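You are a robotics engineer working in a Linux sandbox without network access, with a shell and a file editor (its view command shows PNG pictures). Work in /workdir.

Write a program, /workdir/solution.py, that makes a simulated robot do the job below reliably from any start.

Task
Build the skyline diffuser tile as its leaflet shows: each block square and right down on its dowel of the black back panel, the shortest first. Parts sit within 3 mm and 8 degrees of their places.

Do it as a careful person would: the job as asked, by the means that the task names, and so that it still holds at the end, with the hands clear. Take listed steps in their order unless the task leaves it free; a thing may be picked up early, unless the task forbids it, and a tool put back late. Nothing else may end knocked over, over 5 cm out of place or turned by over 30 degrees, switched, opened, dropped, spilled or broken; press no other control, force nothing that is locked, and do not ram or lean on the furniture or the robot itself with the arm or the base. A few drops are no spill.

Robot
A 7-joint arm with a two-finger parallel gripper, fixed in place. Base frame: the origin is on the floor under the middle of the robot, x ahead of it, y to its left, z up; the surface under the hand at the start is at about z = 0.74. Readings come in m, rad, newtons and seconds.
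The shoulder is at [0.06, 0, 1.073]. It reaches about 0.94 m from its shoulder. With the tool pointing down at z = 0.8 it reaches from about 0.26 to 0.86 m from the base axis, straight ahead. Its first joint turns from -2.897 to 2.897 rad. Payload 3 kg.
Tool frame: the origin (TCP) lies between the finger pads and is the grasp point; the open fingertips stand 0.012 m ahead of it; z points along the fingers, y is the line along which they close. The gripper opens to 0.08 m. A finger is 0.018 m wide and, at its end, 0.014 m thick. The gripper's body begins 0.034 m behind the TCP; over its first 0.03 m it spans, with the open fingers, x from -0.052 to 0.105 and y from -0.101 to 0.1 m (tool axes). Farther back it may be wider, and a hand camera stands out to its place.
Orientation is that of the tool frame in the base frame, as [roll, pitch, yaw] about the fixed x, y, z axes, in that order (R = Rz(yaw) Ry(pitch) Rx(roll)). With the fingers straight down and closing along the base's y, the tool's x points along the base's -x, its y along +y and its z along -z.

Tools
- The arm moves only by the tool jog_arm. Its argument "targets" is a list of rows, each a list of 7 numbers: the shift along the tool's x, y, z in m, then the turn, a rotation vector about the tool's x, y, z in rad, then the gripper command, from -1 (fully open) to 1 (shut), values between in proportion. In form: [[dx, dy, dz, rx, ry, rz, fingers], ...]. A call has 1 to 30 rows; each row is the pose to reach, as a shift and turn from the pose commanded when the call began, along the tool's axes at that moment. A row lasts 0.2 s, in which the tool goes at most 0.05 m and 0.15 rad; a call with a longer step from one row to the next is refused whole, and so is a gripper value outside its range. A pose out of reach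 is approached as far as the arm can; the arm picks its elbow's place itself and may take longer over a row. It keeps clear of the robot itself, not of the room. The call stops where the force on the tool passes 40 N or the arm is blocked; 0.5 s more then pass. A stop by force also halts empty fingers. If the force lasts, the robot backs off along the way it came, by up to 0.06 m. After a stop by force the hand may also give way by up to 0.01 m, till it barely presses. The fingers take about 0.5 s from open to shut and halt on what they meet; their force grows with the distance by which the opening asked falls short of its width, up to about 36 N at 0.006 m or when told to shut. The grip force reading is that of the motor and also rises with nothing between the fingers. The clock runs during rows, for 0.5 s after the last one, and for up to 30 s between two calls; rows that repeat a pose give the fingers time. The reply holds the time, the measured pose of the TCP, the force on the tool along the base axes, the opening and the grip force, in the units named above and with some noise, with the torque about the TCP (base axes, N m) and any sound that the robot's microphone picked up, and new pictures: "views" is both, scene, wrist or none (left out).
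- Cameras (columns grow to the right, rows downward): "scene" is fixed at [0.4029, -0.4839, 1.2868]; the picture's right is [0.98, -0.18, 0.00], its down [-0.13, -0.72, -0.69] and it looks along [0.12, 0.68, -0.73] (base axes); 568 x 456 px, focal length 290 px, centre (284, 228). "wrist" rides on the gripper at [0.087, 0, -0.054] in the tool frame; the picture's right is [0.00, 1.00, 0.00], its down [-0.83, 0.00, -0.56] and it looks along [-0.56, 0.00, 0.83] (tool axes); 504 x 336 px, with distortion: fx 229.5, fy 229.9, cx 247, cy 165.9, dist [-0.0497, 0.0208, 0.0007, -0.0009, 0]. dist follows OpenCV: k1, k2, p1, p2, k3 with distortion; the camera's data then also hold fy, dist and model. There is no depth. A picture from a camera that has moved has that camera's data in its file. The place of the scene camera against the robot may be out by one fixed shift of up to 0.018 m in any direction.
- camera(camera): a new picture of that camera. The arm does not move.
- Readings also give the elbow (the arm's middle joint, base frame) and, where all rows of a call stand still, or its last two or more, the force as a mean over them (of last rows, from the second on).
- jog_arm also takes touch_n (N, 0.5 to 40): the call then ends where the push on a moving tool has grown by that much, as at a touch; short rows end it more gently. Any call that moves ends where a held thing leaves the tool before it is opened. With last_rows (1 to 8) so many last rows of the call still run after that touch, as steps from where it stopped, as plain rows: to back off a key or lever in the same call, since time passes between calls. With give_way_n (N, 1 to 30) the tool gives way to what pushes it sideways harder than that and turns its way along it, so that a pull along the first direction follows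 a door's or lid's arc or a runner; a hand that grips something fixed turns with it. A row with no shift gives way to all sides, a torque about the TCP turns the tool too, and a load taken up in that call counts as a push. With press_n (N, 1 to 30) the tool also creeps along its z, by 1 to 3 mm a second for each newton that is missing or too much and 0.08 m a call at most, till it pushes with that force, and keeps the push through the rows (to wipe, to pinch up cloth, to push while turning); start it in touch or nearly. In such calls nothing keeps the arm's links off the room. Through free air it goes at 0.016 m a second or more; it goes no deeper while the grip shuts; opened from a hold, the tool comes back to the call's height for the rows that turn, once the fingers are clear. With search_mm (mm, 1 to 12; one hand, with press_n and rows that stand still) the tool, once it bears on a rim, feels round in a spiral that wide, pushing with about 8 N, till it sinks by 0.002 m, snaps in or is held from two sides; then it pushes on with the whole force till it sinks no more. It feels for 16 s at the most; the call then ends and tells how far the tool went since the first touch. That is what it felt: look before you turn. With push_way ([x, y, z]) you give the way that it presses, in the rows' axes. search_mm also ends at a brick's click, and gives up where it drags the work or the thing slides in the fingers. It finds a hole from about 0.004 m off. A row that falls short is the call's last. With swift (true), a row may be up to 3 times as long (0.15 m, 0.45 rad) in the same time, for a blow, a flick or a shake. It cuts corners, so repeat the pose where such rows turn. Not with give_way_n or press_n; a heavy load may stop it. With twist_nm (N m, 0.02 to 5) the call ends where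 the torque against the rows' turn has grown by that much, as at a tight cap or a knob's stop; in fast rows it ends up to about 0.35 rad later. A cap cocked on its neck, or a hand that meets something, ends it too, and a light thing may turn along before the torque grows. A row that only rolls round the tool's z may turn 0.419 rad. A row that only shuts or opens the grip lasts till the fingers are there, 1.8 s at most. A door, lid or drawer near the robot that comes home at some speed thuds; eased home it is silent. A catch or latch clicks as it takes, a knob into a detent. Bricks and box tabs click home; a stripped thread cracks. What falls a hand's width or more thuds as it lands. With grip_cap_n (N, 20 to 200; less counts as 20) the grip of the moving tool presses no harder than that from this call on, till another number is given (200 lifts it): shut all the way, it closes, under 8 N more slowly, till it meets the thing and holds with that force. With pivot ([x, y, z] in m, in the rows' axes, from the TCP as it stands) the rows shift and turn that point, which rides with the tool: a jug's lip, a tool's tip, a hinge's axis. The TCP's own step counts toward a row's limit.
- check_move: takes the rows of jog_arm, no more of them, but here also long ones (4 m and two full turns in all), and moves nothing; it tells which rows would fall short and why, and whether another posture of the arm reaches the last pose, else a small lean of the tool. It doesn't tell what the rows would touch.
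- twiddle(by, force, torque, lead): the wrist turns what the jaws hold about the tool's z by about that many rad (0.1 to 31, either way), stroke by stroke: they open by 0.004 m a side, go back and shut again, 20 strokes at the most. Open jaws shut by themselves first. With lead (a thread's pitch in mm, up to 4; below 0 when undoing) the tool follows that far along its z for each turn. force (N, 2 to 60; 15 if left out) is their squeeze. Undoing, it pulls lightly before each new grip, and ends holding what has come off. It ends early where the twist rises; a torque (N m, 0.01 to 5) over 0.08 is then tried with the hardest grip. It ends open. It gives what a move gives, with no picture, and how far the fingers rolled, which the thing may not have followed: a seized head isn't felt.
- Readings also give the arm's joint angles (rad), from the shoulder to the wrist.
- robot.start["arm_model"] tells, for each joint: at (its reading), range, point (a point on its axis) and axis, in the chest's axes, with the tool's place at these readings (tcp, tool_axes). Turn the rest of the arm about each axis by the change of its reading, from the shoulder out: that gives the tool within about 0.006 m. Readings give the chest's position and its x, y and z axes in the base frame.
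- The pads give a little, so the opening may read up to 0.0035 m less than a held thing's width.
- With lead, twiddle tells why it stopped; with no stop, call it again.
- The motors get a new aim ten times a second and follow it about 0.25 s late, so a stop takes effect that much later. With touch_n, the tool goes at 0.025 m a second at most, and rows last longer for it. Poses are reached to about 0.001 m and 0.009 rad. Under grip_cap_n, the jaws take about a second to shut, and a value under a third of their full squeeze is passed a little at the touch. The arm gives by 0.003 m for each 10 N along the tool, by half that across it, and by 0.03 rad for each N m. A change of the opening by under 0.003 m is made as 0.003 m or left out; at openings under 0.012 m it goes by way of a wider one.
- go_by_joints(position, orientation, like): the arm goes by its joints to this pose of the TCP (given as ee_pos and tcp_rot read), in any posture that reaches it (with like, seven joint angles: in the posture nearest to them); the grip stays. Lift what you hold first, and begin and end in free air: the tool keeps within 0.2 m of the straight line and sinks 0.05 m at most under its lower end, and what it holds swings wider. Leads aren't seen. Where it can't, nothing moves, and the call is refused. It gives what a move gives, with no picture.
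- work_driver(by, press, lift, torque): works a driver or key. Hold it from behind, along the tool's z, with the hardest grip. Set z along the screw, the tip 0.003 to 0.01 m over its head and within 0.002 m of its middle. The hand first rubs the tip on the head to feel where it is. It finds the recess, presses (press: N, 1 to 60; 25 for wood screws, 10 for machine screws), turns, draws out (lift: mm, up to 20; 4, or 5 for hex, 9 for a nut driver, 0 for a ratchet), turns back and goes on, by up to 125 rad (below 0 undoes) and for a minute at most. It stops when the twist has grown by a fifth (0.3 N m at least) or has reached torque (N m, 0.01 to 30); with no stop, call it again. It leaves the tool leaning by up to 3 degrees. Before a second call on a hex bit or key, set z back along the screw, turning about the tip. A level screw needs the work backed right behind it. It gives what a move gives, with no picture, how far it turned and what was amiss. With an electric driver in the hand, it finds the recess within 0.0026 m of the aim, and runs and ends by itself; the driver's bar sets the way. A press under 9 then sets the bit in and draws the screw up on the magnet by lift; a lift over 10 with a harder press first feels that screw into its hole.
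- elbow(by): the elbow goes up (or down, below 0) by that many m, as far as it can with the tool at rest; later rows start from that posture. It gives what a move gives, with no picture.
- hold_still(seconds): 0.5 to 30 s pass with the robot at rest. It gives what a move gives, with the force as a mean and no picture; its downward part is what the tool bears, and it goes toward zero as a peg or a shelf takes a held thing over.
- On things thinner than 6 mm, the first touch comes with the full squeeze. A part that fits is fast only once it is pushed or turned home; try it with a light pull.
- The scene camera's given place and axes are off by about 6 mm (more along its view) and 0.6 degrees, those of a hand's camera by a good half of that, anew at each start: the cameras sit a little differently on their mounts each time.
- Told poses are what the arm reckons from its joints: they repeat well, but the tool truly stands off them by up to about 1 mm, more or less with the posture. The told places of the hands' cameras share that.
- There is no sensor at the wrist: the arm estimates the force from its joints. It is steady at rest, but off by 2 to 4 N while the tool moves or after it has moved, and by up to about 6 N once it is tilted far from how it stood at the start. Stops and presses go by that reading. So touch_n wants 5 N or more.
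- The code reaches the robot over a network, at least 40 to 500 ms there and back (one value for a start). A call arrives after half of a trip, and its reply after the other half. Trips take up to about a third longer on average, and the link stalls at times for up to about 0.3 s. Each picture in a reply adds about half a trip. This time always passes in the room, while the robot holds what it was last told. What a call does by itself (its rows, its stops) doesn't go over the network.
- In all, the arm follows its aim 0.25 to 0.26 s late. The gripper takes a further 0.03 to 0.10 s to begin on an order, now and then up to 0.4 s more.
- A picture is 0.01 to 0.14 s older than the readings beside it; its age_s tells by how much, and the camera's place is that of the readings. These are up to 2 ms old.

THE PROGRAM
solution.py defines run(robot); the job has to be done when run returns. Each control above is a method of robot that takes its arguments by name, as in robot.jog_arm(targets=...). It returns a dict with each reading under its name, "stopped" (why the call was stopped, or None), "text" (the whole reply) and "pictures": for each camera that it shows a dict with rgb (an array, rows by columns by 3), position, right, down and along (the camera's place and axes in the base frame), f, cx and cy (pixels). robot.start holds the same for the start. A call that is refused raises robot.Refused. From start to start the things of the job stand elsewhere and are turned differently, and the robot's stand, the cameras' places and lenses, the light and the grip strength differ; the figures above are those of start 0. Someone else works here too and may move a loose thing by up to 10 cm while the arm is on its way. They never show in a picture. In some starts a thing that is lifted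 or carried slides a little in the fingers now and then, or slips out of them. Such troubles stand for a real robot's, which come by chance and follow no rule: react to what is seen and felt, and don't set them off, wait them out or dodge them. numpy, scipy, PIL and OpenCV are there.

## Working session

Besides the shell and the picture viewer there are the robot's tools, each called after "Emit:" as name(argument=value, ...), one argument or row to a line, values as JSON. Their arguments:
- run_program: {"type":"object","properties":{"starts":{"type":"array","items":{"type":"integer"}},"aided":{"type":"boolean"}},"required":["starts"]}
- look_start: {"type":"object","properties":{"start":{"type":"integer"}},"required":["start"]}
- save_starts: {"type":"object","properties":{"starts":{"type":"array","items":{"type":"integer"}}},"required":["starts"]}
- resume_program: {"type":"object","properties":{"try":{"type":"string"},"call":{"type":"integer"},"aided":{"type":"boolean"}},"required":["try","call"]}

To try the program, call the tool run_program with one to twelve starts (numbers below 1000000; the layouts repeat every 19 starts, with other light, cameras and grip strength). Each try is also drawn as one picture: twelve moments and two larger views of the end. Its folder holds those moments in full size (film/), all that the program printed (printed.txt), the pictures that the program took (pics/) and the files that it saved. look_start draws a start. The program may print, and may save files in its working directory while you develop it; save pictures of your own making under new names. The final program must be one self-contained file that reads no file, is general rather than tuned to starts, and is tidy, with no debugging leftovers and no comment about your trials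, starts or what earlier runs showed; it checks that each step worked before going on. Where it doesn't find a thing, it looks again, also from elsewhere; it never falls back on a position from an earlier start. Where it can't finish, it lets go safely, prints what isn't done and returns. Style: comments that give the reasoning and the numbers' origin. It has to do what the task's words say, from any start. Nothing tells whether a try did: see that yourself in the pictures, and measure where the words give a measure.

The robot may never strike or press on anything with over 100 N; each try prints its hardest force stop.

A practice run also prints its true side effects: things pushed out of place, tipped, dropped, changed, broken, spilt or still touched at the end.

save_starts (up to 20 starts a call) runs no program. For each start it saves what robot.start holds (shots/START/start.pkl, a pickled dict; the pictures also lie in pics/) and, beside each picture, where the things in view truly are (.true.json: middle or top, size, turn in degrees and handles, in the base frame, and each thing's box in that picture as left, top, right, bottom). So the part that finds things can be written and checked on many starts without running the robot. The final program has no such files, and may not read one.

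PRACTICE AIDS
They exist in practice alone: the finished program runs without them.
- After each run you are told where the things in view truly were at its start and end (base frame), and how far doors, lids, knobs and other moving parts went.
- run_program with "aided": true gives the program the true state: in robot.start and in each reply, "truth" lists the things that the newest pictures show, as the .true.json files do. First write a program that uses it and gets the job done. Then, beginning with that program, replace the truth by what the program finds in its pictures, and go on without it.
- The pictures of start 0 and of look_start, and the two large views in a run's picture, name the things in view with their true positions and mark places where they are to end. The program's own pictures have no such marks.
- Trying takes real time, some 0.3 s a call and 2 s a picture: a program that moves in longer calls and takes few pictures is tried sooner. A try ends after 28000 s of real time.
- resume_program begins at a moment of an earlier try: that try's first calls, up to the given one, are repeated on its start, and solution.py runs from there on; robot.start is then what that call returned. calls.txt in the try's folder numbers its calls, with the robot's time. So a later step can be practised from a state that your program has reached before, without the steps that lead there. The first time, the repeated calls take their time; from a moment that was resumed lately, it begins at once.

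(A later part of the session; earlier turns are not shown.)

```bash
cd /workdir/dev; cat parts/40_panel.py parts/45_leaflet.py
```

```text
# ------------------------------------------------------------------------------ the panel

def spot_panel(view, near, radius, cell):
    """Candidates (score, x, y, yaw): a dark, colourless rectangle with bare wood on all sides.

    The picture is laid out flat at the panel's height, in cells of the given size, once for
    each direction of the panel. Front and back are not told apart yet.
    """
    light, red, blue = np.moveaxis(view.tone, -1, 0)
    dark = ((light < -0.4) & (blue > 0.15) & (abs(red + 0.12) < 0.2)).astype(np.float32)
    ticks = np.arange(-radius - 0.14, radius + 0.14, cell)
    grid = lattice(ticks, ticks, [0.0]).reshape(len(ticks), len(ticks), 3)
    centre = np.array([near[0], near[1], TABLE + PANEL[2]])
    flat = sample(np.dstack([dark, view.wood]), view.project(grid + centre))
    depth, length = PANEL[:2]

    def mean_over(image, size, shift=(0, 0)):
        mean = cv2.blur(image, tuple(max(1, round(s / cell)) for s in size[::-1]))
        return np.roll(mean, [-round(s / cell) for s in shift], axis=(0, 1))

    found = []
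    for yaw in np.arange(0, np.pi, 10 * cell):      # a step moves the panel's ends by one cell
        turned_grid = grid @ turn(yaw * UP).T
        turned = sample(flat, (turned_grid[..., 1::-1] - ticks[0]) / cell)
        score = mean_over(turned[..., 0], (depth, length)) ** 2
        for side in (-1, 1):    # strips of 16 mm; blocks and clamps may hide a part of each
            score *= np.sqrt(mean_over(turned[..., 1], (0.016, length), (side * (depth / 2 + 0.01), 0))
                             * mean_over(turned[..., 1], (depth, 0.016), (0, side * (length / 2 + 0.01))) + 1e-4)
        best = np.unravel_index(np.argmax(score), score.shape)
        found.append((score[best], *(turned_grid[best] + centre)[:2], yaw))
    distinct = []
    for candidate in sorted(found, reverse=True):
        if candidate[0] > 0.02 and all(np.hypot(*np.subtract(candidate, other)[1:3]) > 0.1 for other in distinct):
            distinct.append(candidate)
    return distinct


def panel_edges(panel, eye, bare_slots):
    """Points on the panel's outline, label and dowels as seen from eye.

    Returns points, tangents, the side on which each edge is lighter or warmer, that colour,
    and 1 for the dowels' points.
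    """
    eye = apply(np.linalg.inv(panel.at), eye)
    x, y = np.eye(3)[:2]
    light, warm = np.full(3, 1 / 3), np.array([1.0, 0.0, -1.0])
    half = PANEL / 2
    front = -half[0]
    marks = []
    for side in (-1, 1):
        # Where the eye sees a side of the board, the outline is that side's lower edge.
        z = -PANEL[2] * (side * eye[0] > half[0])
        marks += [((side * half[0], along, z), y, side * x, light, 0)
                  for along in np.linspace(-0.95, 0.95, 30) * half[1]
                  if side > 0 or z < 0 or abs(along) > LABEL[1] / 2 + 0.005]
        z = -PANEL[2] * (side * eye[1] > half[1])
        marks += [((along, side * half[1], z), x, side * y, light, 0)
                  for along in np.linspace(-0.9, 0.9, 18) * half[0]]
        marks += [((front + LABEL[0] / 2, side * LABEL[1] / 2, 0), x, -side * y, light, 0)]
    marks += [((front + LABEL[0], along, 0), y, -x, light, 0) for along in np.linspace(-0.45, 0.45, 10) * LABEL[1]]
    for slot in bare_slots:
        foot = apply(np.linalg.inv(panel.at), panel.foot(slot))
        away = unit((foot - eye) * (1, 1, 0))
        aside = np.cross(UP, away)
        marks += [(foot + side * aside * DOWEL[0] / 2 + UP * z, away, -side * aside, warm, 1)
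                  for side in (-1, 1) for z in (0.003, 0.008)]
    points, tangents, lighter, colours, on_dowel = (np.array(column, float) for column in zip(*marks))
    axes = panel.at[:3, :3]
    return apply(panel.at, points), tangents @ axes.T, lighter @ axes.T, colours, on_dowel


def fit_panel(views, panel, leeway, mount_leeway, reaches, in_front=(), bare_slots=SLOTS):
    """Fits the panel's pose, and with it the camera's mount, to the panel's edges in the views.

    The panel stands still while the hand turns and tips over it, so whatever makes it seem to
    move is the mount's error. The views get the new mount. Returns the panel and the share of
    the expected edge points that were found within a pixel.
    """
    believed, first_mount = panel.at, views[0].mount
    # The last two parameters: by how many px glare widens light areas and the dowels.
    leeway = np.r_[leeway, mount_leeway, 0.3, 0.6] + 1e-9
    glare = np.zeros(2)
    for reach in reaches:
        rows, offsets, weights = [], [], []
        for view in views:
            points, tangents, lighter, colours, on_dowel = panel_edges(panel, view.eye, bare_slots)
            offset, strength, lever = view.find_edges(points, tangents, reach, (lighter, colours))
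            shown = sample(view.clear(panel.clamps + list(in_front)), view.project(points)) > 0.99
            camera = -rigid_rows(points, lever, view.eye) @ np.kron(np.eye(2), view.at[:3, :3])
            kind = np.c_[1 - on_dowel, on_dowel]
            rows.append(np.c_[rigid_rows(points, lever, panel.at[:3, 3]), camera, kind][shown])
            offsets.append((offset - kind @ glare)[shown])
            weights.append(((strength > 0.05) * (1 - 0.7 * on_dowel))[shown])   # dowels are shaded unevenly
        rows, offsets, weights = (np.concatenate(part) for part in (rows, offsets, weights))
        pull = np.r_[difference(panel.at, believed), difference(views[0].mount, first_mount), -glare]
        step = robust_step(rows, offsets, weights, reach / 4, pull, leeway)
        panel, glare = Panel(nudged(panel.at, step[:6])), glare + step[12:]
        mount = views[0].mount @ pose(step[6:9], turn(step[9:12]))
        for view in views:
            view.mount = mount
    found = (weights > 0) & (abs(offsets - rows @ step) < 1)
    return panel, found.sum() / max(len(found), 20)


def recognise_panel(view, near):
    """The panel in a view from above, its front told by the yellow label; None if not there."""
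    for _, x, y, yaw in spot_panel(view, near, 0.12, 0.002)[:1]:
        rough = Panel(pose((x, y, TABLE + PANEL[2]), turn(yaw * UP)))
        panel, _ = fit_panel([view], rough, [0.01, 0.01, 0.005, 0, 0, 0.05], np.zeros(6), (5, 3, 2))
        yellow = [-sample(view.tone, view.project(apply(panel.at, lattice(
            [side * (PANEL[0] - LABEL[0]) / 2], np.linspace(-0.4, 0.4, 9) * LABEL[1], [0]))))[:, 2].mean()
            for side in (-1, 1)]
        if yellow[1] > yellow[0]:
            panel = Panel(panel.at @ pose(axes=turn(np.pi * UP)))
        panel, share = fit_panel([view], panel, [0.01, 0.01, 0.005, 0, 0, 0.05], np.zeros(6), (3, 2))
        if share > 0.5 and abs(yellow[1] - yellow[0]) > 0.25:
            return panel
    return None


# ------------------------------------------------------------------------------ the leaflet

def drawing_points(drawings, marks):
    """Where marks (x, y in the panel's frame) are printed, for drawings given as (x, y, z, yaw)."""
    back, left = np.transpose(marks) * DRAWING_SCALE
    depth = back * np.sin(LEAFLET_LEAN)
    cos, sin = np.cos(drawings[:, 3:]), np.sin(drawings[:, 3:])
    offsets = np.broadcast_arrays(depth * cos - left * sin, depth * sin + left * cos, back * np.cos(LEAFLET_LEAN))
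    return drawings[:, None, :3] + np.stack(offsets, -1)


def drawing_guesses(view, print_tone, height):
    """(x, y, z, yaw) for each blot of ink that has about the size of the FROM ABOVE drawing."""
    ink = (print_tone[..., 0] < -0.5).astype(np.uint8)
    for outline in cv2.findContours(ink, cv2.RETR_LIST, cv2.CHAIN_APPROX_SIMPLE)[0]:
        if cv2.contourArea(outline) > 200:
            middle, sides, angle = cv2.minAreaRect(outline)
            angle = np.radians(angle + 90 * (sides[1] > sides[0]))
            ends = view.on_level(middle + np.outer((-0.5, 0.5), (np.cos(angle), np.sin(angle))) * max(sides), height)
            length = np.linalg.norm(ends[1] - ends[0]) / DRAWING_SCALE
            if 0.85 < length / PANEL[1] < 1.35 and 1.7 < max(sides) / min(sides) < 4:   # clamps may be included
                back = np.cross(ends[1] - ends[0], UP)
                yield np.r_[ends.mean(0), heading(back * np.sign(back @ (ends[0] - view.eye)))]


def read_leaflet(view, panel):
    """The plan {slot: colour} and the leaflet as an obstacle; None if the view does not show them."""
    # Closing the picture over the print leaves the bare paper, with the shadows that lie on it.
    smooth = cv2.GaussianBlur(view.rgb, (0, 0), 0.7)
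    paper = cv2.blur(cv2.morphologyEx(smooth, cv2.MORPH_CLOSE, np.ones((35, 35))), (15, 15))
    print_tone = tones(smooth, paper)
    within = lattice((-0.2, 0, 0.2), (-0.2, 0, 0.2)) * PITCH
    cells = np.concatenate([within + np.array([row - 0.5, 2 - column]) * PITCH for row, column in SLOTS])
    rim = np.r_[lattice((-1, 1), (-0.8, -0.5, 0.5, 0.8)), lattice((-0.7, 0.7), (-1, 1))]
    colours = list(HEIGHTS) * 2
    inks = np.array([PRINTED[colour] for colour in colours])
    for guess in drawing_guesses(view, print_tone, panel.top - PANEL[2] + DRAWING_HEIGHT):
        ticks = np.arange(-8, 9) * 0.0007
        drawings = guess + lattice(ticks, ticks, [0], np.arange(-4, 5) * 0.025)

        def printed(marks):
            return sample(print_tone, view.project(drawing_points(drawings, marks)))

        # The drawing lies where it is dark just inside the panel's rim and light just outside.
        fit = (printed(rim * (PANEL[:2] / 2 + 0.008)) - printed(rim * (PANEL[:2] / 2 - 0.005)))[..., 0].mean(1)
        drawings = drawings[[np.argmax(fit)]]
        seen = printed(cells).reshape(len(SLOTS), -1, 3).mean(1)
        misfit = np.linalg.norm((seen[:, None] - inks) / PRINT_SPREAD, axis=-1)
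        _, choice = linear_sum_assignment(misfit ** 2)      # the kit has two blocks of each colour
        front, back = printed([[side * (PANEL[0] - LABEL[0]) / 2, 0] for side in (-1, 1)])[0]
        if misfit[np.arange(len(SLOTS)), choice].max() < 3 and front[2] < back[2]:      # the label is yellow
            return {slot: colours[k] for slot, k in zip(SLOTS, choice)}, leaflet_box(view, drawings[0])
    return None


def leaflet_box(view, drawing):
    """The leaflet and the space behind it. Its long foot tells its yaw better than the drawing does."""
    def face(yaw):
        at = pose(drawing[:3], turn(yaw * UP) @ turn([0, LEAFLET_LEAN, 0]))
        return at @ pose((0, DRAWING_ASIDE, -DRAWING_HEIGHT / np.cos(LEAFLET_LEAN)))

    def foot_shows(yaw):
        foot = apply(face(yaw), lattice([0], np.linspace(-0.5, 0.5, 30) * LEAFLET[1], [0]))
        before, behind = (sample(view.tone, view.project(foot + side * turn(yaw * UP)[:, 0]))[:, 2]
                          for side in (-0.005, 0.005))
        return np.clip(behind - before, 0, 0.15).mean()     # paper is bluer than wood

    yaw = max(drawing[3] + np.linspace(-0.1, 0.1, 21), key=foot_shows)
    return Box(face(yaw) @ pose(LEAFLET * (0.5, 0, 0.5)), LEAFLET)


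def other_leaflets(view, panel, known):
    """Obstacles for other large sheets behind the panel, taken to stand like the kit's leaflet."""
    light, red, blue = np.moveaxis(view.tone, -1, 0)
    paper = (light > -0.45) & (abs(red + 0.1) < 0.12) & (blue > 0.17) & (view.clear(known) > 0)
    paper = cv2.morphologyEx(paper.astype(np.uint8), cv2.MORPH_OPEN, np.ones((3, 3)))
    count, parts = cv2.connectedComponents(cv2.morphologyEx(paper, cv2.MORPH_CLOSE, np.ones((5, 5))))
    found = []
    for part in range(1, count):
        pixels = np.argwhere(parts == part)[:, ::-1].astype(float)
        x, y, _ = apply(np.linalg.inv(panel.at), view.on_level(pixels, panel.top - PANEL[2])).T
        foot = y[x < x.min() + 0.02]
        if len(pixels) > 4000 and np.ptp(foot) > 0.08 and x.min() > 0:      # far larger than a white block
            side = np.sign(foot.mean())     # the sheet runs on from its nearer corner, out of the picture
            middle = side * ((side * foot).min() + LEAFLET[1] / 2)
            at = panel.at @ pose((x.min(), middle, -PANEL[2]), turn([0, LEAFLET_LEAN, 0]))
            found.append(Box(at @ pose(LEAFLET * (0.5, 0, 0.5)), LEAFLET))
    return found
```

```bash
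cd /workdir/dev; cat parts/50_blocks.py parts/60_arm.py
```

```text
# ------------------------------------------------------------------------------ the blocks

FACE_NORMALS = np.r_[np.eye(3), -np.eye(3)]
EDGE_FACES = np.array([pair for pair in itertools.combinations(range(6), 2) if pair[1] - pair[0] != 3])


def edge_points(size, count):
    """count points on each of a box's twelve edges, their tangents, and the two faces of each."""
    first, second = FACE_NORMALS[EDGE_FACES.T]
    tangents = np.cross(first, second)
    points = (first + second)[:, None] + np.linspace(-0.75, 0.75, count)[:, None] * tangents[:, None]
    return points.reshape(-1, 3) * size / 2, np.repeat(tangents, count, 0), np.repeat(EDGE_FACES, count, 0)


def facing(eyes, size):
    """How squarely each of a box's six faces looks at eyes given in the box's own frame."""
    return np.sum(unit(eyes[..., None, :] - FACE_NORMALS * size / 2) * FACE_NORMALS, -1)


def rate_poses(views, masks, colour, poses):
    """How well a block at each pose explains the views (0 to 1), and how much of it they show.

    A block is there if the pictures have edges along its visible edges and its colour on its
    visible faces. masks: per view, 1 where nothing is in the way.
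    """
    size = np.array([SIDE, SIDE, HEIGHTS[colour]])
    centres, axes = poses[:, None, :3, 3], np.swapaxes(poses[:, :3, :3], 1, 2)
    points, tangents, faces = edge_points(size, 4)
    points, tangents = points @ axes + centres, tangents @ axes
    patch = lattice((-0.55, 0.55), (-0.55, 0.55), (0,))
    spots = np.concatenate([n + np.roll(patch, k % 3 + 1, axis=1) for k, n in enumerate(FACE_NORMALS)])
    spots = (spots * size / 2) @ axes + centres
    on_top, on_side, spread = np.array(TONES[colour])
    upward = np.clip(np.repeat(FACE_NORMALS, 4, 0) @ axes, 0, 1)[..., 2:]
    expected = on_side + (on_top - on_side) * upward
    total = shown = 0
    for view, mask in zip(views, masks):
        square = facing(np.einsum("nij,nj->ni", axes, view.eye - centres[:, 0]), size)
        pixels, across = view.normals(points, tangents)
        visible = square[:, faces].max(-1) > 0
        weight = visible * sample(mask, pixels)
        x, y = across[..., 0], across[..., 1]
        slope = np.sum(sample(view.slopes, pixels) * np.stack([x * x, 2 * x * y, y * y], -1), -1)
        # Wood grain and soft shadows change by about 0.02 a pixel, a block's edges by 0.1 or more.
        edges = np.sum(weight * slope / (slope + 0.045 ** 2), 1) / (weight.sum(1) + 1e-6)
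        pixels = view.project(spots)
        area = np.repeat(np.maximum(square, 0), 4, 1) * sample(mask, pixels)
        paint = np.sum(area * likeness(sample(view.tone, pixels), expected, spread), 1) / (area.sum(1) + 1e-6)
        share = (weight.sum(1) / visible.sum(1).clip(1)) ** 2
        total, shown = total + share * edges * paint, shown + share
    return total / np.maximum(shown, 0.5), shown


def certainty(views, masks, block, share):
    """That a fitted block is really there. Its edges count most: the hand's shadow dulls its colour."""
    return share ** 2 * np.sqrt(rate_poses(views, masks, block.colour, block.at[None])[0][0])


def best_pose(views, masks, colour, poses):
    return block_at(colour, poses[np.argmax(rate_poses(views, masks, colour, poses)[0])])


def variations(at, shifts, turns):
    """The pose under every combination of the shifts and the turns, both in base axes."""
    poses = np.tile(at, (len(shifts), len(turns), 1, 1))
    poses[:, :, :3, :3] = turn(turns) @ at[:3, :3]
    poses[:, :, :3, 3] += shifts[:, None]
    return poses.reshape(-1, 4, 4)


def fit_block(views, masks, block, leeway, reaches=(3, 2, 1.5), believed=None, frame=np.eye(3)):
    """Moves the block until its edges lie on those in the views, to a fraction of a pixel.

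    leeway: how far it may lie from the believed pose, in shifts and turns along frame's axes.
    Returns the block and the share of its visible edge points that were found.
    """
    believed = block.at if believed is None else believed
    basis = np.kron(np.eye(2), frame)
    local, directions, faces = edge_points(block.size, 9)
    for reach in reaches:
        points, tangents = apply(block.at, local), directions @ block.axes.T
        rows, offsets, weights = [], [], []
        for view, mask in zip(views, masks):
            square = facing((view.eye - block.centre) @ block.axes, block.size)[faces]
            # The two edges of a face seen under 4 px wide blur into one another.
            narrow = 4 * np.linalg.norm(view.eye - block.centre) / (view.focal[0] * SIDE)
            usable = (square.max(-1) > 0) & ~np.any((square > 0) & (square < narrow), -1)
            usable &= sample(mask, view.project(points)) > 0.99
            offset, strength, lever = view.find_edges(points, tangents, reach)
            rows.append(rigid_rows(points, lever, block.centre)[usable] @ basis)
            offsets.append(offset[usable])
            weights.append(np.clip(strength / 0.04 - 0.5, 0, 1)[usable])
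        rows, offsets, weights = (np.concatenate(part) for part in (rows, offsets, weights))
        step = robust_step(rows, offsets, weights, reach / 4, difference(block.at, believed) @ basis,
                           np.asarray(leeway) + 1e-9)
        block = block.moved_to(nudged(block.at, basis @ step))
    found = (weights > 0) & (abs(offsets - rows @ step) < 1)
    return block, found.sum() / max(len(found), 20)


def fit_held(view, believed):
    """The block in the hand. It can slide and turn between the pads, but not across them."""
    views, masks, axes = [view], [view.clear()], view.tool[:3, :3]
    leeway = np.array([0.003, 0.0004, 0.003, 0.003, 0.04, 0.003])
    fitted, share = fit_block(views, masks, believed, leeway, (6, 4, 2, 1.5), frame=axes)
    print("  held", (difference(believed.at, fitted.at) @ np.kron(np.eye(2), axes) * 1000).round(1), "share %.2f" % share)  #D
    if share < 0.85:
        # The fit reaches about 3 mm; so it is started from all over the range of a slide.
        ticks = np.arange(-3, 4) * 0.004
        starts = variations(believed.at, lattice(ticks, [0], ticks + 0.004) @ axes.T,
                            np.outer(np.arange(-2, 3) * 0.15, axes[:, 1]))
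        fits = [fit_block(views, masks, believed.moved_to(at), leeway, (8, 4, 2, 1.5), frame=axes) for at in starts]
        # Of fits that are about as good, the nearest is the likeliest.
        fitted, share = max(fits + [(fitted, share)],
                            key=lambda fit: fit[1] - 8 * np.linalg.norm(fit[0].corners - believed.corners, axis=1).mean())
        print("  slid?", (difference(believed.at, fitted.at) @ np.kron(np.eye(2), axes) * 1000).round(1).tolist(), "share %.2f" % share)  #D
    change = difference(believed.at, fitted.at)
    if abs(change[2]) < 0.002 and np.linalg.norm(change[3:]) < 0.035:
        # It has neither sunk nor turned. Then the grip tells its height and its tilt better than the picture.
        fitted = believed.moved_to(pose(fitted.centre, believed.axes))
        fitted, _ = fit_block(views, masks, fitted, leeway * (1, 1, 1, 0, 0, 0), (4, 2, 1.5), believed.at, axes)
        fitted.at[2, 3] = believed.centre[2]
    return fitted if share > 0.45 else believed


def colour_spots(views, masks, colour, height, grid):
    """Places on a level grid where a patch of the colour, a block's top in size, lies at height."""
    on_top, _, spread = np.array(TONES[colour])
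    points = grid + UP * height
    votes = shown = 0
    for view, mask in zip(views, masks):
        pixels = view.project(points)
        votes = votes + sample(likeness(view.tone, on_top, spread).astype(np.float32) * mask, pixels)
        shown = shown + sample(mask, pixels)
    agreed = (votes / np.maximum(shown, 1)).astype(np.float32)
    # Less the surroundings, so that wide areas of paper or floor do not count.
    score = cv2.blur(agreed, (round(0.024 / CELL),) * 2) - cv2.blur(agreed, (round(0.09 / CELL),) * 2)
    peaks = np.argwhere((score == maximum_filter(score, round(0.04 / CELL))) & (score > 0.15))
    return [points[tuple(peak)] for peak in sorted(peaks, key=lambda peak: -score[tuple(peak)])[:16]]


def resting_block(views, masks, colour, top_centre, lying):
    """The best block that stands, or lies on its side, with its top face about there; and its certainty."""
    height = SIDE if lying else HEIGHTS[colour]
    at = pose(top_centre - UP * height / 2, turn([0, np.pi / 2 * lying, 0]))
    ticks = np.arange(-3, 4) * (0.005 if lying else 0.003)
    yaws = np.radians(np.arange(0, 180 if lying else 90, 7.5))
    block = best_pose(views, masks, colour, variations(at, lattice(ticks, ticks, [0]), lattice([0], [0], yaws)))
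    block, share = fit_block(views, masks, block, [0.005, 0.005, 0, 0, 0, 0.1])
    return block, certainty(views, masks, block, share)


def tumbled_block(views, masks, colour, spot):
    """The best block in any pose near the spot, and its certainty. For one that leans on something.

    Random poses are rated, and the best are varied less and less, as in breeding.
    """
    random = np.random.default_rng(0)
    poses = np.tile(np.eye(4), (3000, 1, 1))
    poses[:, :3, :3] = Rotation.from_quat(random.normal(size=(3000, 4))).as_matrix()
    poses[:, :3, 3] = spot + random.normal(0, 0.012, (3000, 3))
    for spread in 0.008 * 0.85 ** np.arange(12):
        poses = poses[np.argsort(-rate_poses(views, masks, colour, poses)[0])[:100]]
        young = np.repeat(poses, 20, axis=0)
        young[:, :3, :3] = turn(random.normal(0, spread / 0.03, (2000, 3))) @ young[:, :3, :3]
        young[:, :3, 3] += random.normal(0, spread, (2000, 3))
        poses = np.r_[poses, young]
    rated = []
    for at in poses[:100:10]:
        block, share = fit_block(views, masks, block_at(colour, at), [0.005] * 3 + [0.2] * 3, (6, 4, 3, 2, 1.5))
        rated.append((block, certainty(views, masks, block, share)))
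    return max(rated, key=lambda entry: entry[1])


def hole_shows(views, masks, block, end):
    """How unlike its rim the middle of the block's lower (-1) or upper (1) end is; None if unseen."""
    circle = turn(np.outer(np.arange(8) * np.pi / 4, UP))[:, 0]
    middle, rim = (apply(block.at, radius * circle + UP * end * block.size[2] / 2) for radius in (0.0025, 0.012))
    contrasts, weights = [], []
    for view, mask in zip(views, masks):
        square = unit(view.eye - middle.mean(0)) @ block.axes[:, 2] * end
        if square > 0.25 and sample(mask, view.project(middle)).min() > 0.99:
            inner, outer = (sample(view.tone, view.project(points)) for points in (middle, rim))
            contrasts.append(np.linalg.norm(inner - np.median(outer, axis=0), axis=1).mean())
            weights.append(square)
    return np.average(contrasts, weights=weights) if weights else None


# ------------------------------------------------------------------------------ the arm

def azimuth(position):
    return heading(position - SHOULDER)


def twist(at):
    """The hand's yaw against the arm's direction, counted as the last joint can turn it.

    That joint's range lets the hand turn from about -120 to +210 degrees.
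    """
    yaw = heading(at[..., :3, 1]) - np.pi / 2
    return wrap(yaw - azimuth(at[..., :3, 3]) - np.pi / 4) + np.pi / 4


def way(start, end, step, angle):
    """Poses along a straight line, at most step and angle apart, starting and ending gently."""
    yaws = [twist(at) + azimuth(at[:3, 3]) for at in (start, end)]
    leans = [turn(-yaw * UP) @ at[:3, :3] for yaw, at in zip(yaws, (start, end))]
    shift, spin = end[:3, 3] - start[:3, 3], yaws[1] - yaws[0]
    tip = turn_vector(leans[1] @ leans[0].T)
    # The eased pace peaks at 1.5 times its mean.
    count = int(1.5 * max(np.linalg.norm(shift) / step, (abs(spin) + np.linalg.norm(tip)) / angle)) + 1
    shares = [s * s * (3 - 2 * s) for s in np.arange(1, count + 1) / count]
    return [pose(start[:3, 3] + s * shift, turn((yaws[0] + s * spin) * UP) @ turn(s * tip) @ leans[0])
            for s in shares]


class Arm:
    """Moves the tool to poses in the base frame, and notices when a held block is lost."""

    def __init__(self, robot):
        self.robot = robot
        self.reply = robot.start
        self.aim = self.tool        # rows count from the commanded pose, so that is kept track of
        self.opening = FULLY_OPEN
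        self.holding = False
        self.mount = np.eye(4)

    @property
    def tool(self):
        return tool_pose(self.reply)

    def rows(self, poses):
        rows, before = [], np.zeros(3)
        for at in poses:
            step = np.linalg.inv(self.aim) @ at
            spin = turn_vector(step[:3, :3])
            # Past half a turn the vector has to grow on, or the hand would go back the other way.
            before = min(spin, spin - 2 * np.pi * unit(spin), key=lambda vector: np.linalg.norm(vector - before))
            rows.append(np.r_[step[:3, 3], before, 1 - 2 * self.opening / FULLY_OPEN].tolist())
        return rows

    def jog(self, poses, **options):
        """Runs through the poses. Returns False if the hand met something on the way."""
        for first in range(0, len(poses), 20):
            part = poses[first:first + 20]
            self.reply = self.robot.jog_arm(targets=self.rows(part), **options)
            short = "out of reach" in self.reply["text"]
            self.aim = self.tool if self.reply["stopped"] or short else part[-1]
            if self.holding and self.reply["width"] < SIDE / 2:
                self.holding = False
                raise Setback("the block slipped out of the fingers")
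            if short:
                raise Setback("a pose was out of reach")
            if self.reply["stopped"]:
                return False
        return True

    def move(self, poses):
        """A move that should meet nothing; two rows at rest let the arm catch up with its aim."""
        if not self.jog(poses + poses[-1:] * 2):
            raise Setback("a move was stopped: " + self.reply["stopped"])

    def go(self, *targets):
        """A brisk move through free air, from one target to the next."""
        step = 0.035 if self.holding else 0.045
        self.move([at for start, end in zip((self.aim,) + targets, targets) for at in way(start, end, step, 0.14)])
        # Joint friction leaves the tool a little off its aim, any way round. Leaning towards the
        # readings evens that out and keeps the reckoned aim from drifting.
        self.aim = nudged(self.aim, 0.4 * difference(self.aim, self.tool))
        self.lift_elbow()

    def glide(self, target):
        """A slow move next to other things. It takes out the error that the readings show."""
        self.move(way(self.aim, nudged(self.aim, difference(self.tool, target)), 0.015, 0.05))

    def rise(self, by):
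        self.move(way(self.aim, shifted(self.aim, UP * by), 0.02, 0.05))

    def feel(self, shifts, force=TOUCH, step=0.0025):
        """A slow move through shifts from the present aim. Returns False if it ends at a touch."""
        shifts = np.r_[np.zeros((1, 3)), np.atleast_2d(shifts)]
        poses = [shifted(self.aim, shift) for start, end in zip(shifts, shifts[1:])
                 for shift in np.linspace(start, end, int(np.linalg.norm(end - start) / step) + 2)[1:]]
        return self.jog(poses + poses[-1:], touch_n=force)

    def set_fingers(self, opening):
        self.opening, self.holding = opening, False
        self.jog([self.aim] * 3)

    def lift_elbow(self):
        """The elbow drifts aside as the arm works, and the third joint winds up with it."""
        if abs(self.reply["joint angles"][2]) > 0.4:
            self.reply = self.robot.elbow(by=0.3)

    def unwind(self):
        """Brings an arm that has wound itself up back to its plain posture, high over the table."""
        if max(abs(self.reply["joint angles"][joint]) for joint in (2, 4)) < 1.3:
            return
        with suppress(Setback):     # the hand may swing wide on this way, so it rises first if it can
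            self.rise(max(TABLE + 0.35 - self.aim[2, 3], 0))
        yaw = azimuth(self.tool[:3, 3])
        with suppress(self.robot.Refused):
            self.reply = self.robot.go_by_joints(position=(turn(yaw * UP) @ (0.45, 0, TABLE + 0.4)).tolist(),
                                                 orientation=[np.pi, 0, float(wrap(yaw + np.pi))],
                                                 like=[float(yaw), 0, 0, 2, 0, 1.3, 0])
            self.aim = self.tool
        print("  unwound", np.round(self.reply["joint angles"], 1))  #D

    def can_reach(self, *targets):
        """Whether the arm can go through these poses, one after the other, from where it is."""
        poses = [at for start, end in zip((self.aim,) + targets, targets) for at in way(start, end, 1.0, 1.5)]
        with suppress(self.robot.Refused):      # more turning in all than can be checked
            return "would fall short" not in self.robot.check_move(targets=self.rows(poses))["text"]
        return False

    def look(self):
        picture = self.robot.camera(camera="wrist")
        return View({**self.reply, **picture}, mount=self.mount)
```

```bash
cd /workdir/dev; cat parts/70_plan.py; sed -n 1,330p parts/80_job.py
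```

```text
# ------------------------------------------------------------------------------ planning grips

def hand_parts(opening):
    """The hand as boxes in the tool frame, from the robot's description and its pictures."""
    spans = [((-0.052, 0.052), (-0.102, 0.102), (-0.10, -0.034)),       # the gripper's body
             ((0.052, 0.106), (-0.025, 0.025), (-0.08, -0.034)),        # the camera on its stalk
             ((-0.065, 0.065), (-0.065, 0.065), (-0.30, -0.10))]        # the wrist
    for side in (-1, 1):
        for thickness, along in ((0.015, (-0.002, FINGERTIP)), (0.026, (-0.034, -0.002))):
            spans.append(((-0.0095, 0.0095), sorted(side * (opening / 2 + np.array([0, thickness]))), along))
    return [Box(pose(np.mean(span, 1)), np.ptp(span, axis=1)) for span in np.array(spans)]


def clearances(poses, parts, obstacles):
    """For each pose of the parts and each obstacle, the gap between them; below 0 if they meet.

    Two boxes are apart if their shadows on some axis are. Their six own axes and the nine
    directions across one edge of each are all that need to be tried.
    """
    at = poses[:, None] @ np.array([part.at for part in parts])
    half = np.array([part.size for part in parts]) / 2
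    gaps = np.zeros((len(poses), len(obstacles)))
    for k, box in enumerate(obstacles):
        gap = box.distance(at[..., :3, 3]) - np.linalg.norm(half, axis=1)
        near = np.nonzero(gap < 0.04)       # for the others this rough figure will do
        centres = (at[near][:, None, :3, 3] - box.centre) @ box.axes
        axes = box.axes.T @ at[near][:, :3, :3]
        own = np.swapaxes(axes, 1, 2)
        tried = np.concatenate([np.broadcast_to(np.eye(3), own.shape), own,
                                unit(np.cross(own[:, :, None], np.eye(3))).reshape(-1, 9, 3)], axis=1)
        gap[near] = (abs(np.sum(tried * centres, -1)) - abs(tried) @ box.size / 2
                     - np.sum(abs(tried @ axes) * half[near[1], None], -1)).max(-1)
        gaps[:, k] = gap.min(1)
    return gaps


def stretch(poses):
    """How far the wrist would be from the shoulder. The arm's links add up to 0.719 m.

    The wrist lies 0.207 m behind the TCP and 0.088 m aside, at best towards the shoulder.
    """
    along = poses[..., :3, 2]
    flange = poses[..., :3, 3] - 0.207 * along - SHOULDER
    ahead = np.sum(flange * along, -1)
    return np.hypot(ahead, np.linalg.norm(flange - ahead[..., None] * along, axis=-1) - 0.088)


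def strain(poses):
    """The cost of tool poses for the arm: leaning, stretching, folding, or turning the hand far round.

    The elbow folds no further than to a stretch of 0.21 m, and that has to hold on the way up too.
    """
    lean = np.arccos(np.clip(-poses[..., 2, 2], -1, 1))
    turned, far = twist(poses), stretch(poses)
    near = np.min([stretch(pose(UP * rise) @ poses) for rise in (0, 0.06, 0.12)], axis=0)
    cost = (lean / 0.5) ** 2 + 0.15 * turned ** 2 + 40 * np.maximum(far - 0.67, 0) + 40 * np.maximum(0.26 - near, 0)
    possible = (lean < 1.06) & (far < 0.713) & (near > 0.22) & (turned > -1.9) & (turned < 3.35)
    return np.where(possible, cost, np.inf)


def grips(block):
    """The tool's poses in the block's frame that hold two opposite sides, and their costs."""
    tips = np.radians(np.arange(0, 360, 10))
    ends = block.size[2] / 2 - np.array([-0.001, 0.003, 0.010, 0.018])
    poses = np.array([pose((x, 0, z), pointing_down(0, tip))
                      for x, z, tip in lattice((-0.01, 0, 0.01), np.r_[ends, -ends], tips)])
    shape = block.moved_to(np.eye(4))
    poses = poses[clearances(poses, hand_parts(FULLY_OPEN)[:3], [shape])[:, 0] > 0.006]
    pad = lattice(np.linspace(-0.008, 0.008, 5), [0], np.linspace(-0.011, 0.011, 12))
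    covered = np.mean(shape.distance(pad @ np.swapaxes(poses[:, :3, :3], 1, 2) + poses[:, None, :3, 3]) < 0, 1)
    # A full pad holds best, but a deep grip hides more of the block from the camera.
    buried = np.maximum(-shape.distance(poses[:, :3, 3]) - 0.012, 0)
    poses, cost = poses[covered > 0.4], (4 * (1 - covered) + 100 * buried)[covered > 0.4]
    return np.concatenate([quarter @ poses for quarter in QUARTER_TURNS]), np.tile(cost, 4)


def presses(block):
    """As grips, but for the tips of the shut fingers resting on the middle of the uppermost face."""
    top = apply(block.at, FACE_NORMALS[np.argmax(FACE_NORMALS @ block.axes[2])] * block.size / 2)
    poses = []
    for yaw, lean in lattice(np.arange(12) * np.pi / 6, np.arange(-2, 4) * 0.3):
        axes = pointing_down(yaw, lean)
        poses.append(pose(top - axes @ (-0.009 * np.sign(lean), 0, FINGERTIP), axes))       # their lowest edge
    return np.linalg.inv(block.at) @ np.array(poses), np.zeros(len(poses))


@dataclass
class Move:
    """A way to take hold of a block and to bring it to a goal."""
    cost: float
    block: Box
    grip: np.ndarray        # the tool's pose in the block's frame
    opening: float          # of the fingers on the way down to the block
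    goal: np.ndarray        # the block's pose at the end
    in_way: list            # loose blocks that have to be cleared away first

    @property
    def ends(self):
        """The tool's poses at the start and at the goal."""
        return [self.block.at @ self.grip, self.goal @ self.grip]


class Planner:
    """Rates the ways to move one block among the other things. A cost of 1 is a lean of 30 degrees."""

    def __init__(self, bench, block, slot):
        self.bench, self.block = bench, block
        self.fixed = bench.fixed(but=slot)
        self.loose = [other for other in bench.loose if other is not block]

    def rate(self, at, holds, opening):
        """The cost of each hold with the block at a pose, and which loose blocks are in its way."""
        tools = at @ holds
        # A grip off the block's middle has to bear its weight with the pads' twist.
        cost = strain(tools) + 60 * np.linalg.norm((tools[:, :3, 3] - at[:3, 3])[:, :2], axis=1)
        in_way = np.zeros((len(tools), len(self.loose)), bool)
        some = np.flatnonzero(cost < np.inf)
        gaps = clearances(tools[some], hand_parts(opening), self.fixed + self.loose)
        in_way[some] = gaps[:, len(self.fixed):] < 0.005
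        cost[some] += np.sum(np.clip(1 - gaps / 0.015, 0, 1) ** 2, 1) + 15 * in_way[some].sum(1)
        cost[some[gaps[:, :len(self.fixed)].min(1) < 0.0025]] = np.inf
        cost[some] += np.minimum(40 * self.bench.overhang(tools[some]), 3)
        return cost, in_way

    def moves(self, goals, pressing):
        """Moves to the goals, given as (pose, cost), with the block gripped or just pressed on."""
        block = self.block
        holds, cost = presses(block) if pressing else grips(block)
        *openings, release = (0, 0, 0) if pressing else (*OPENINGS, RELEASE)
        # A wide opening forgives more, a narrow one fits between things.
        wide, narrow = (self.rate(block.at, holds, opening) for opening in openings)
        use_wide = wide[0] < narrow[0] + 0.5
        cost = cost + np.where(use_wide, wide[0], narrow[0] + 0.5)
        in_way = np.where(use_wide[:, None], wide[1], narrow[1])
        some = np.flatnonzero(cost < np.inf)
        for goal, goal_cost in goals:
            there, in_way_there = self.rate(goal, holds[some], release)
            total = cost[some] + there + goal_cost
            for k in np.argsort(total)[:25]:
                if total[k] < np.inf:
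                    yield Move(total[k], block, holds[some[k]], openings[not use_wide[some[k]]], goal,
                               list(itertools.compress(self.loose, in_way[some[k]] | in_way_there[k])))


# ------------------------------------------------------------------------------ the bench

def viewpoint(target, yaw, lean, distance):
    """The tool's pose that shows the target a little above the picture's middle, clear of the fingers."""
    axes = pointing_down(yaw, lean)
    sight = np.array([-np.sin(CAMERA_SLANT + 0.08), 0, np.cos(CAMERA_SLANT + 0.08)])
    return pose(target - axes @ (CAMERA + distance * sight), axes)


class Bench:
    """What is known of the things on the table, and the looking that keeps it up to date."""

    def __init__(self, arm):
        self.arm = arm
        self.panel = None
        self.plan = {}              # slot: colour
        self.leaflets = []
        self.loose = []
        self.placed = {}            # slot: block
        self.down = set()           # slots whose blocks were seen from close by, or felt, to be right down
        self.held = None            # the block in the hand, with its pose in the tool frame
        self.bare = 0               # over the grid, 1 where nothing unknown stands

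    @property
    def table(self):
        return self.panel.top - PANEL[2] if self.panel else TABLE

    @property
    def blocks(self):
        return self.loose + list(self.placed.values())

    def fixed(self, but=None):
        """The obstacles that cannot be cleared away. Leaflets get 8 mm more: they are found roughly."""
        return ([self.panel.box(self.panel.point(0, 0, -PANEL[2] - 0.5), (4, 4, 1)), self.panel.board]
                + self.panel.clamps + [Box(leaflet.at, leaflet.size + 0.016) for leaflet in self.leaflets]
                + [self.placed.get(slot) or self.panel.dowel(slot) for slot in SLOTS if slot != but])

    def missing(self, colour):
        return list(self.plan.values()).count(colour) - sum(block.colour == colour for block in self.blocks)

    def forget(self, block):
        self.loose = [other for other in self.loose if other is not block]

    def stands(self, block):
        """Whether the block is upright on the table, hole down."""
        return block.tilt < 0.1 and abs(block.top - block.size[2] - self.table) < 0.005

    def misfit(self, slot, block):
        """How far a block is from its place in the slot: aside, too high, turned."""
        shift = block.centre - self.panel.seated(slot, block.colour).centre
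        return np.hypot(*shift[:2]), shift[2], abs(wrap(heading(block.axes[:, 0]) - self.panel.yaw, np.pi / 2))

    def faulty(self, slot):
        return slot not in self.down or self.misfit(slot, self.placed[slot])[2] > SQUARE

    # --- Moving and looking

    def travel(self, target):
        """Up, across and down: over the leaflets, and above any block, even one that was moved unseen."""
        arm = self.arm
        parts = hand_parts(arm.opening) + [self.held] * (self.held is not None)
        obstacles = [Box(pose(UP * self.table), (4, 4, 2 * max(HEIGHTS.values())))] + self.leaflets + self.blocks
        for height in np.arange(min(arm.aim[2, 3], target[2, 3]), self.table + 0.5, 0.01):
            up, over = (shifted(at, UP * max(height - at[2, 3], 0)) for at in (arm.aim, target))
            if clearances(np.array([up] + way(up, over, 0.04, 0.2)), parts, obstacles).min() > 0.015:
                break
        arm.go(up, over, target)

    def view_from(self, targets):
        """A list with one view, from the first of the poses that the arm gets to; else an empty one."""
        for target in targets:
            if self.arm.can_reach(target):
                with suppress(Setback):
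                    self.travel(target)
                    return [self.arm.look()]
        return []

    def views_from(self, places):
        return [view for x, y, z, yaw, lean in places for view in
                self.view_from([pose(self.panel.point(x, y, z), pointing_down(self.panel.yaw + yaw, lean))])]

    def views_around(self, spot):
        """Up to four close views of a spot from all round, as the reach and the leaflets allow."""
        views = []
        for side in (3, 1.5, 0, -1.5):
            targets = np.array([viewpoint(spot, azimuth(spot) + side + aside, lean, distance)
                                for distance in (0.23, 0.3) for lean in (-0.15, 0.15, -0.4, 0.4)
                                for aside in (0, 0.35, -0.35)])
            usable = clearances(targets, hand_parts(FULLY_OPEN), self.leaflets + self.blocks).min(1) > 0.02
            usable &= (strain(targets) < np.inf) & (targets[:, 2, 3] > self.table + 0.13)
            views += self.view_from(targets[usable & (self.overhang(targets) < 0.3)][:8])
        return views

    def masks(self, views, block):
        """Per view, 1 where neither the fingers nor other things stand in front of this block."""
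        things = [box for box in self.blocks + self.leaflets + self.panel.clamps + [self.panel.board]
                  if box is not block]
        masks = []
        for view in views:
            # Lines of sight from the block's corners; what it only rests on or against is left out.
            lines = block.corners + np.arange(0.008, 0.2, 0.004)[:, None, None] * unit(view.eye - block.corners)
            masks.append(view.clear([box for box in things if box.distance(lines).min() < 0.002]))
        return masks

    # --- The panel and the leaflet

    def find_panel(self):
        """Looks down on likely places, then sweeps the reach, until the panel is recognised."""
        arm = self.arm
        spots = [spot for camera in ("scene", "wrist")
                 for spot in spot_panel(View(arm.robot.start, camera), (0.4, 0), 0.7, 0.005)[:2]]
        places = [np.array([x, y, 0]) for _, x, y, _ in sorted(spots, reverse=True)]
        sweep = [turn(angle * UP) @ (0.55, 0, 0) for angle in (0, 0.7, -0.7, 1.4, -1.4)]
        height = TABLE + 0.3        # above the leaflets, which stand 0.27 m high
        arm.rise(max(height - arm.aim[2, 3], 0))
        while places or sweep:
            sweeping = not places
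            near = (places or sweep).pop(0)
            yaw = azimuth(near)
            target = pose(near + UP * height - 0.03 * turn(yaw * UP)[:, 0], pointing_down(yaw, 0.35))
            for view in self.view_from([target]):
                self.panel = recognise_panel(view, near)
                if self.panel:
                    return view
                if sweeping:
                    places += [np.array([x, y, 0]) for _, x, y, _ in spot_panel(view, near, 0.35, 0.005)[:1]]
        raise GiveUp("the back panel was not found")

    def calibrate(self, views):
        """Settles the panel's pose and the hand camera's mount."""
        mount_leeway = [0.005] * 3 + [0.01] * 3     # a little over the error that the robot states
        self.panel, share = fit_panel(views, self.panel, [0.01, 0.01, 0.003, 0, 0, 0.03], mount_leeway,
                                      (8, 5, 3, 2, 1.5))
        print("panel", self.panel.at[:3, 3].round(4), round(self.panel.yaw, 4), round(share, 2))  #D
        if share < 0.6:
            raise GiveUp("the pictures of the back panel do not agree")
        # Pictures from above tell the height to 2 mm only, so the stated one is kept if they allow it.
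        if abs(self.table - TABLE) < 0.004:
            level = Panel(shifted(self.panel.at, UP * (TABLE - self.table)))
            self.panel, _ = fit_panel(views, level, [0.01, 0.01, 0, 0, 0, 0.03], mount_leeway, (4, 2, 1.5))
        self.arm.mount = views[0].mount

    def survey(self):
        """Finds the panel, calibrates the camera on it, reads the leaflet and finds the blocks."""
        wide = [self.find_panel()] + self.views_from(OVERVIEW + READING_PLACES[:1])
        self.calibrate(wide + self.views_from(CALIBRATION_PLACES))
        further = (view for place in READING_PLACES[1:] for view in self.views_from([place]))
        for view in itertools.chain(reversed(wide), further):
            reading = read_leaflet(view, self.panel)
            if reading:
                break
        else:
            raise GiveUp("the leaflet could not be read")
        self.plan, self.leaflets = reading[0], [reading[1]]
        self.loose = self.standing_blocks(wide)
        self.leaflets += other_leaflets(wide[-1], self.panel, self.loose + self.leaflets)
        print("plan", " ".join(self.plan.values()), "leaflets", len(self.leaflets), "blocks", len(self.loose))  #D
        self.find_missing(wide)

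    def note_bare_table(self, views):
        known = [box.corners for box in self.blocks + self.panel.clamps + [self.panel.board]]
        for view in views:
            mask = np.maximum(view.wood, view.cover(known, 3)) * view.clear()
            self.bare = np.maximum(self.bare, sample(mask, view.project(self.whole_grid)))

    def is_bare(self, points):
        """Whether some view saw the table, or known things only, under each point."""
        return sample(self.bare, (points - self.whole_grid[0, 0])[..., 1::-1] / CELL) > 0.5

    def overhang(self, tools):
        """For each pose, the share of the hand and wrist that is over places where anything may stand."""
        points = np.r_[lattice(np.linspace(-0.055, 0.055, 6), np.linspace(-0.11, 0.11, 12), [-0.034]),
                       lattice((0.08, 0.11), (-0.02, 0.02), [-0.034]),
                       lattice((-0.05, 0.05), (-0.05, 0.05), (-0.15, -0.25))]
        return 1 - self.is_bare(points @ np.swapaxes(tools[:, :3, :3], 1, 2) + tools[:, None, :3, 3]).mean(1)

    # --- The blocks

    def grid(self, centre, reach):
        """Points on the table round the centre."""
        ticks = np.arange(-reach, reach, CELL)
        return (lattice(ticks, ticks, [self.table]) + centre * (1, 1, 0)).reshape(len(ticks), len(ticks), 3)

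    @cached_property
    def whole_grid(self):
        """As much of the table as the overviews show."""
        return self.grid(self.panel.point(-0.05, -0.08), 0.5)

    def standing_blocks(self, views):
        """The missing blocks, as far as these views show them standing on the table."""
        masks = [view.clear(self.blocks) for view in views]
        rated = [resting_block(views, masks, colour, spot, lying=False) for colour in filter(self.missing, HEIGHTS)
                 for spot in colour_spots(views, masks, colour, HEIGHTS[colour], self.whole_grid)
                 if min(box.distance(spot) for box in self.leaflets + self.panel.clamps) > 0.01]
        found = []
        for block, sure in sorted(rated, key=lambda entry: -entry[1]):
            free = all(other.distance(block.centre) > 0.015 for other in found + self.blocks)
            if sure > SURE and free and sum(b.colour == block.colour for b in found) < self.missing(block.colour):
                found.append(block)
                print("  standing", block.colour, block.centre.round(3), round(sure, 2))  #D
            elif sure > 0.2 and free:  #D
                print("  rejected", block.colour, block.centre.round(3), round(sure, 2))  #D
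        return found

    def unexplained_spots(self, views):
        """Patches of the missing blocks' colours, on the table, that no known thing accounts for."""
        # A spot is on the table if there is table on two opposite sides of it.
        sides = 0.06 * turn(np.outer(np.arange(8) * np.pi / 8, UP))[:, 0]
        for colour in filter(self.missing, HEIGHTS):
            masks = [view.clear(self.blocks + self.panel.clamps) for view in views]
            spots = [spot for spot in colour_spots(views, masks, colour, SIDE, self.whole_grid)
                     if np.any(self.is_bare(spot + sides) & self.is_bare(spot - sides))
                     and min(box.distance(spot) for box in self.leaflets) > 0]
            for spot in spots[:4]:
                yield colour, spot - UP * SIDE / 2

    def is_gone(self, views, block):
        """Whether the views should show a block where it was last seen, but do not."""
        masks = self.masks(views, block)
        shown = rate_poses(views, masks, block.colour, block.at[None])[1][0]
        share = fit_block(views, masks, block, [0.002, 0.002, 0.001, 0, 0, 0.03])[1]
        if shown > 0.7 and share < 0.65: print("  gone?", block.colour, block.centre.round(3), round(share, 2), round(shown, 2))  #D
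        return shown > 0.7 and share < 0.45

    def forget_moved(self, views):
        self.loose = [block for block in self.loose if not self.is_gone(views, block)]

    def measure_placed(self, views, slot):
        """Finds how a block sits on its dowel. Returns False if it is not there."""
        block = self.placed[slot]
        masks = self.masks(views, block)
        seated = self.panel.seated(slot, block.colour)
        leeway = [0.0005, 0.0005, 0.004, 0, 0, 0.05]        # the dowel leaves it 0.6 mm of play
        fitted, share = fit_block(views, masks, seated, leeway, (5, 3, 2, 1.5))
        if share < 0.7:
            poses = variations(seated.at, lattice([0], [0], np.arange(0, 0.012, 0.002)),
                               lattice([0], [0], np.radians(np.arange(-45, 45, 3))))
            other = fit_block(views, masks, best_pose(views, masks, block.colour, poses), leeway)
            if other[1] > share + 0.15:
                fitted, share = other
        shown = rate_poses(views, masks, block.colour, fitted.at[None])[1][0]
        print("  seated", slot, (difference(seated.at, fitted.at) * 1000).round(1)[[0, 1, 2, 5]], "shown %.2f share %.2f" % (shown, share))  #D
        if shown < 0.15:        # hidden among taller ones
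            return True
        block.at = fitted.at
        return share > 0.4

    def inspect_tile(self):
        """Measures the blocks on the panel again; those that have left their dowels are forgotten."""
        views = self.views_from(TILE_PLACES) if self.placed else []
        if views:
            self.placed = {slot: block for slot, block in self.placed.items() if self.measure_placed(views, slot)}
            self.down &= set(self.placed)

    def search(self):
        """Brings everything up to date after a setback."""
        self.arm.unwind()
        self.inspect_tile()
        views = self.views_from(OVERVIEW)
        if views:
            self.forget_moved(views)
            self.find_missing(views)

    def find_missing(self, views):
        """Follows up the leads that the views give; if blocks are still missing, looks further out."""
        self.note_bare_table(views)
        tried = []
        for places in ((), OUTSKIRTS):
            if any(self.missing(colour) for colour in HEIGHTS):
                more = self.views_from(places)
                self.note_bare_table(more)
                views = views + more
                leads = [(block.colour, block.centre) for block in self.standing_blocks(views)]
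                for colour, spot in itertools.chain(leads, self.unexplained_spots(views)):
                    if self.missing(colour) and all(c != colour or np.linalg.norm(s - spot) > 0.04 for c, s in tried):
                        tried.append((colour, spot))
                        self.examine(colour, spot)

    def examine(self, colour, spot):
        """Looks closely at a spot, and notes the block that is there, however it lies."""
        views = self.views_around(spot)
        print("  examine", colour, spot.round(3), len(views))  #D
        if len(views) < 2:
            return
        self.forget_moved(views)
        block, sure = self.locate(views, colour, spot)
        if sure < SURE:
            return
        # The end with the hole is the lower one. A plain face varies by under 0.07, a hole by over 0.15.
        masks = self.masks(views, block)
        lower, upper = (hole_shows(views, masks, block, end) for end in (-1, 1))
        print("    holes", lower, upper)  #D
        if (upper or 0.11) > (lower or 0.11):
            block.at = block.at @ pose(axes=turn([np.pi, 0, 0]))
        print("    found", colour, block.centre.round(4), block.axes[:, 2].round(2), round(sure, 2))  #D
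        for slot in SLOTS:
            aside, high, _ = self.misfit(slot, block)
            if self.plan[slot] == colour and block.tilt < 0.1 and aside < 0.003 and high < 0.009:
                self.placed[slot] = block       # it has fallen onto its dowel
                return
        self.loose.append(block)

    def locate(self, views, colour, spot):
        """The pose of a block near the spot, but for which end is which; and the certainty."""
        masks = [view.clear(self.blocks) for view in views]
        grid = self.grid(spot, 0.1)
        tops = [top for height in (0.025, SIDE, 0.06, 0.08) for top in colour_spots(views, masks, colour, height, grid)[:1]]
        if not tops:
            return None, 0
        masks = self.masks(views, block_at(colour, pose(np.median(tops, axis=0) - UP * SIDE / 2)))
        # It may stand or lie on the table; or stand on the panel, down on a dowel or on top of one.
        rests = ((SIDE, True), (HEIGHTS[colour], False), (HEIGHTS[colour] + PANEL[2], False),
                 (HEIGHTS[colour] + PANEL[2] + DOWEL[2], False))
        rated = [resting_block(views, masks, colour, top, lying) for height, lying in rests
                 for top in colour_spots(views, masks, colour, height, grid)[:2]]
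        print("    rated", [round(float(s), 2) for _, s in rated])  #D

        def best_new_one():
            return max((entry for entry in rated if self.is_new(entry[0])), key=lambda entry: entry[1], default=(None, 0))

        if best_new_one()[1] < 0.6:
            block, sure = tumbled_block(views, masks, colour, np.median(tops, axis=0) - UP * 0.015)
            print("    tumbled", round(sure, 2))  #D
            rated.append((block, sure - 0.05))      # free to take any pose, it always fits a little better
        return best_new_one()

    def is_new(self, block):
        return all(other.distance(block.centre) > 0.01 for other in self.blocks)
```

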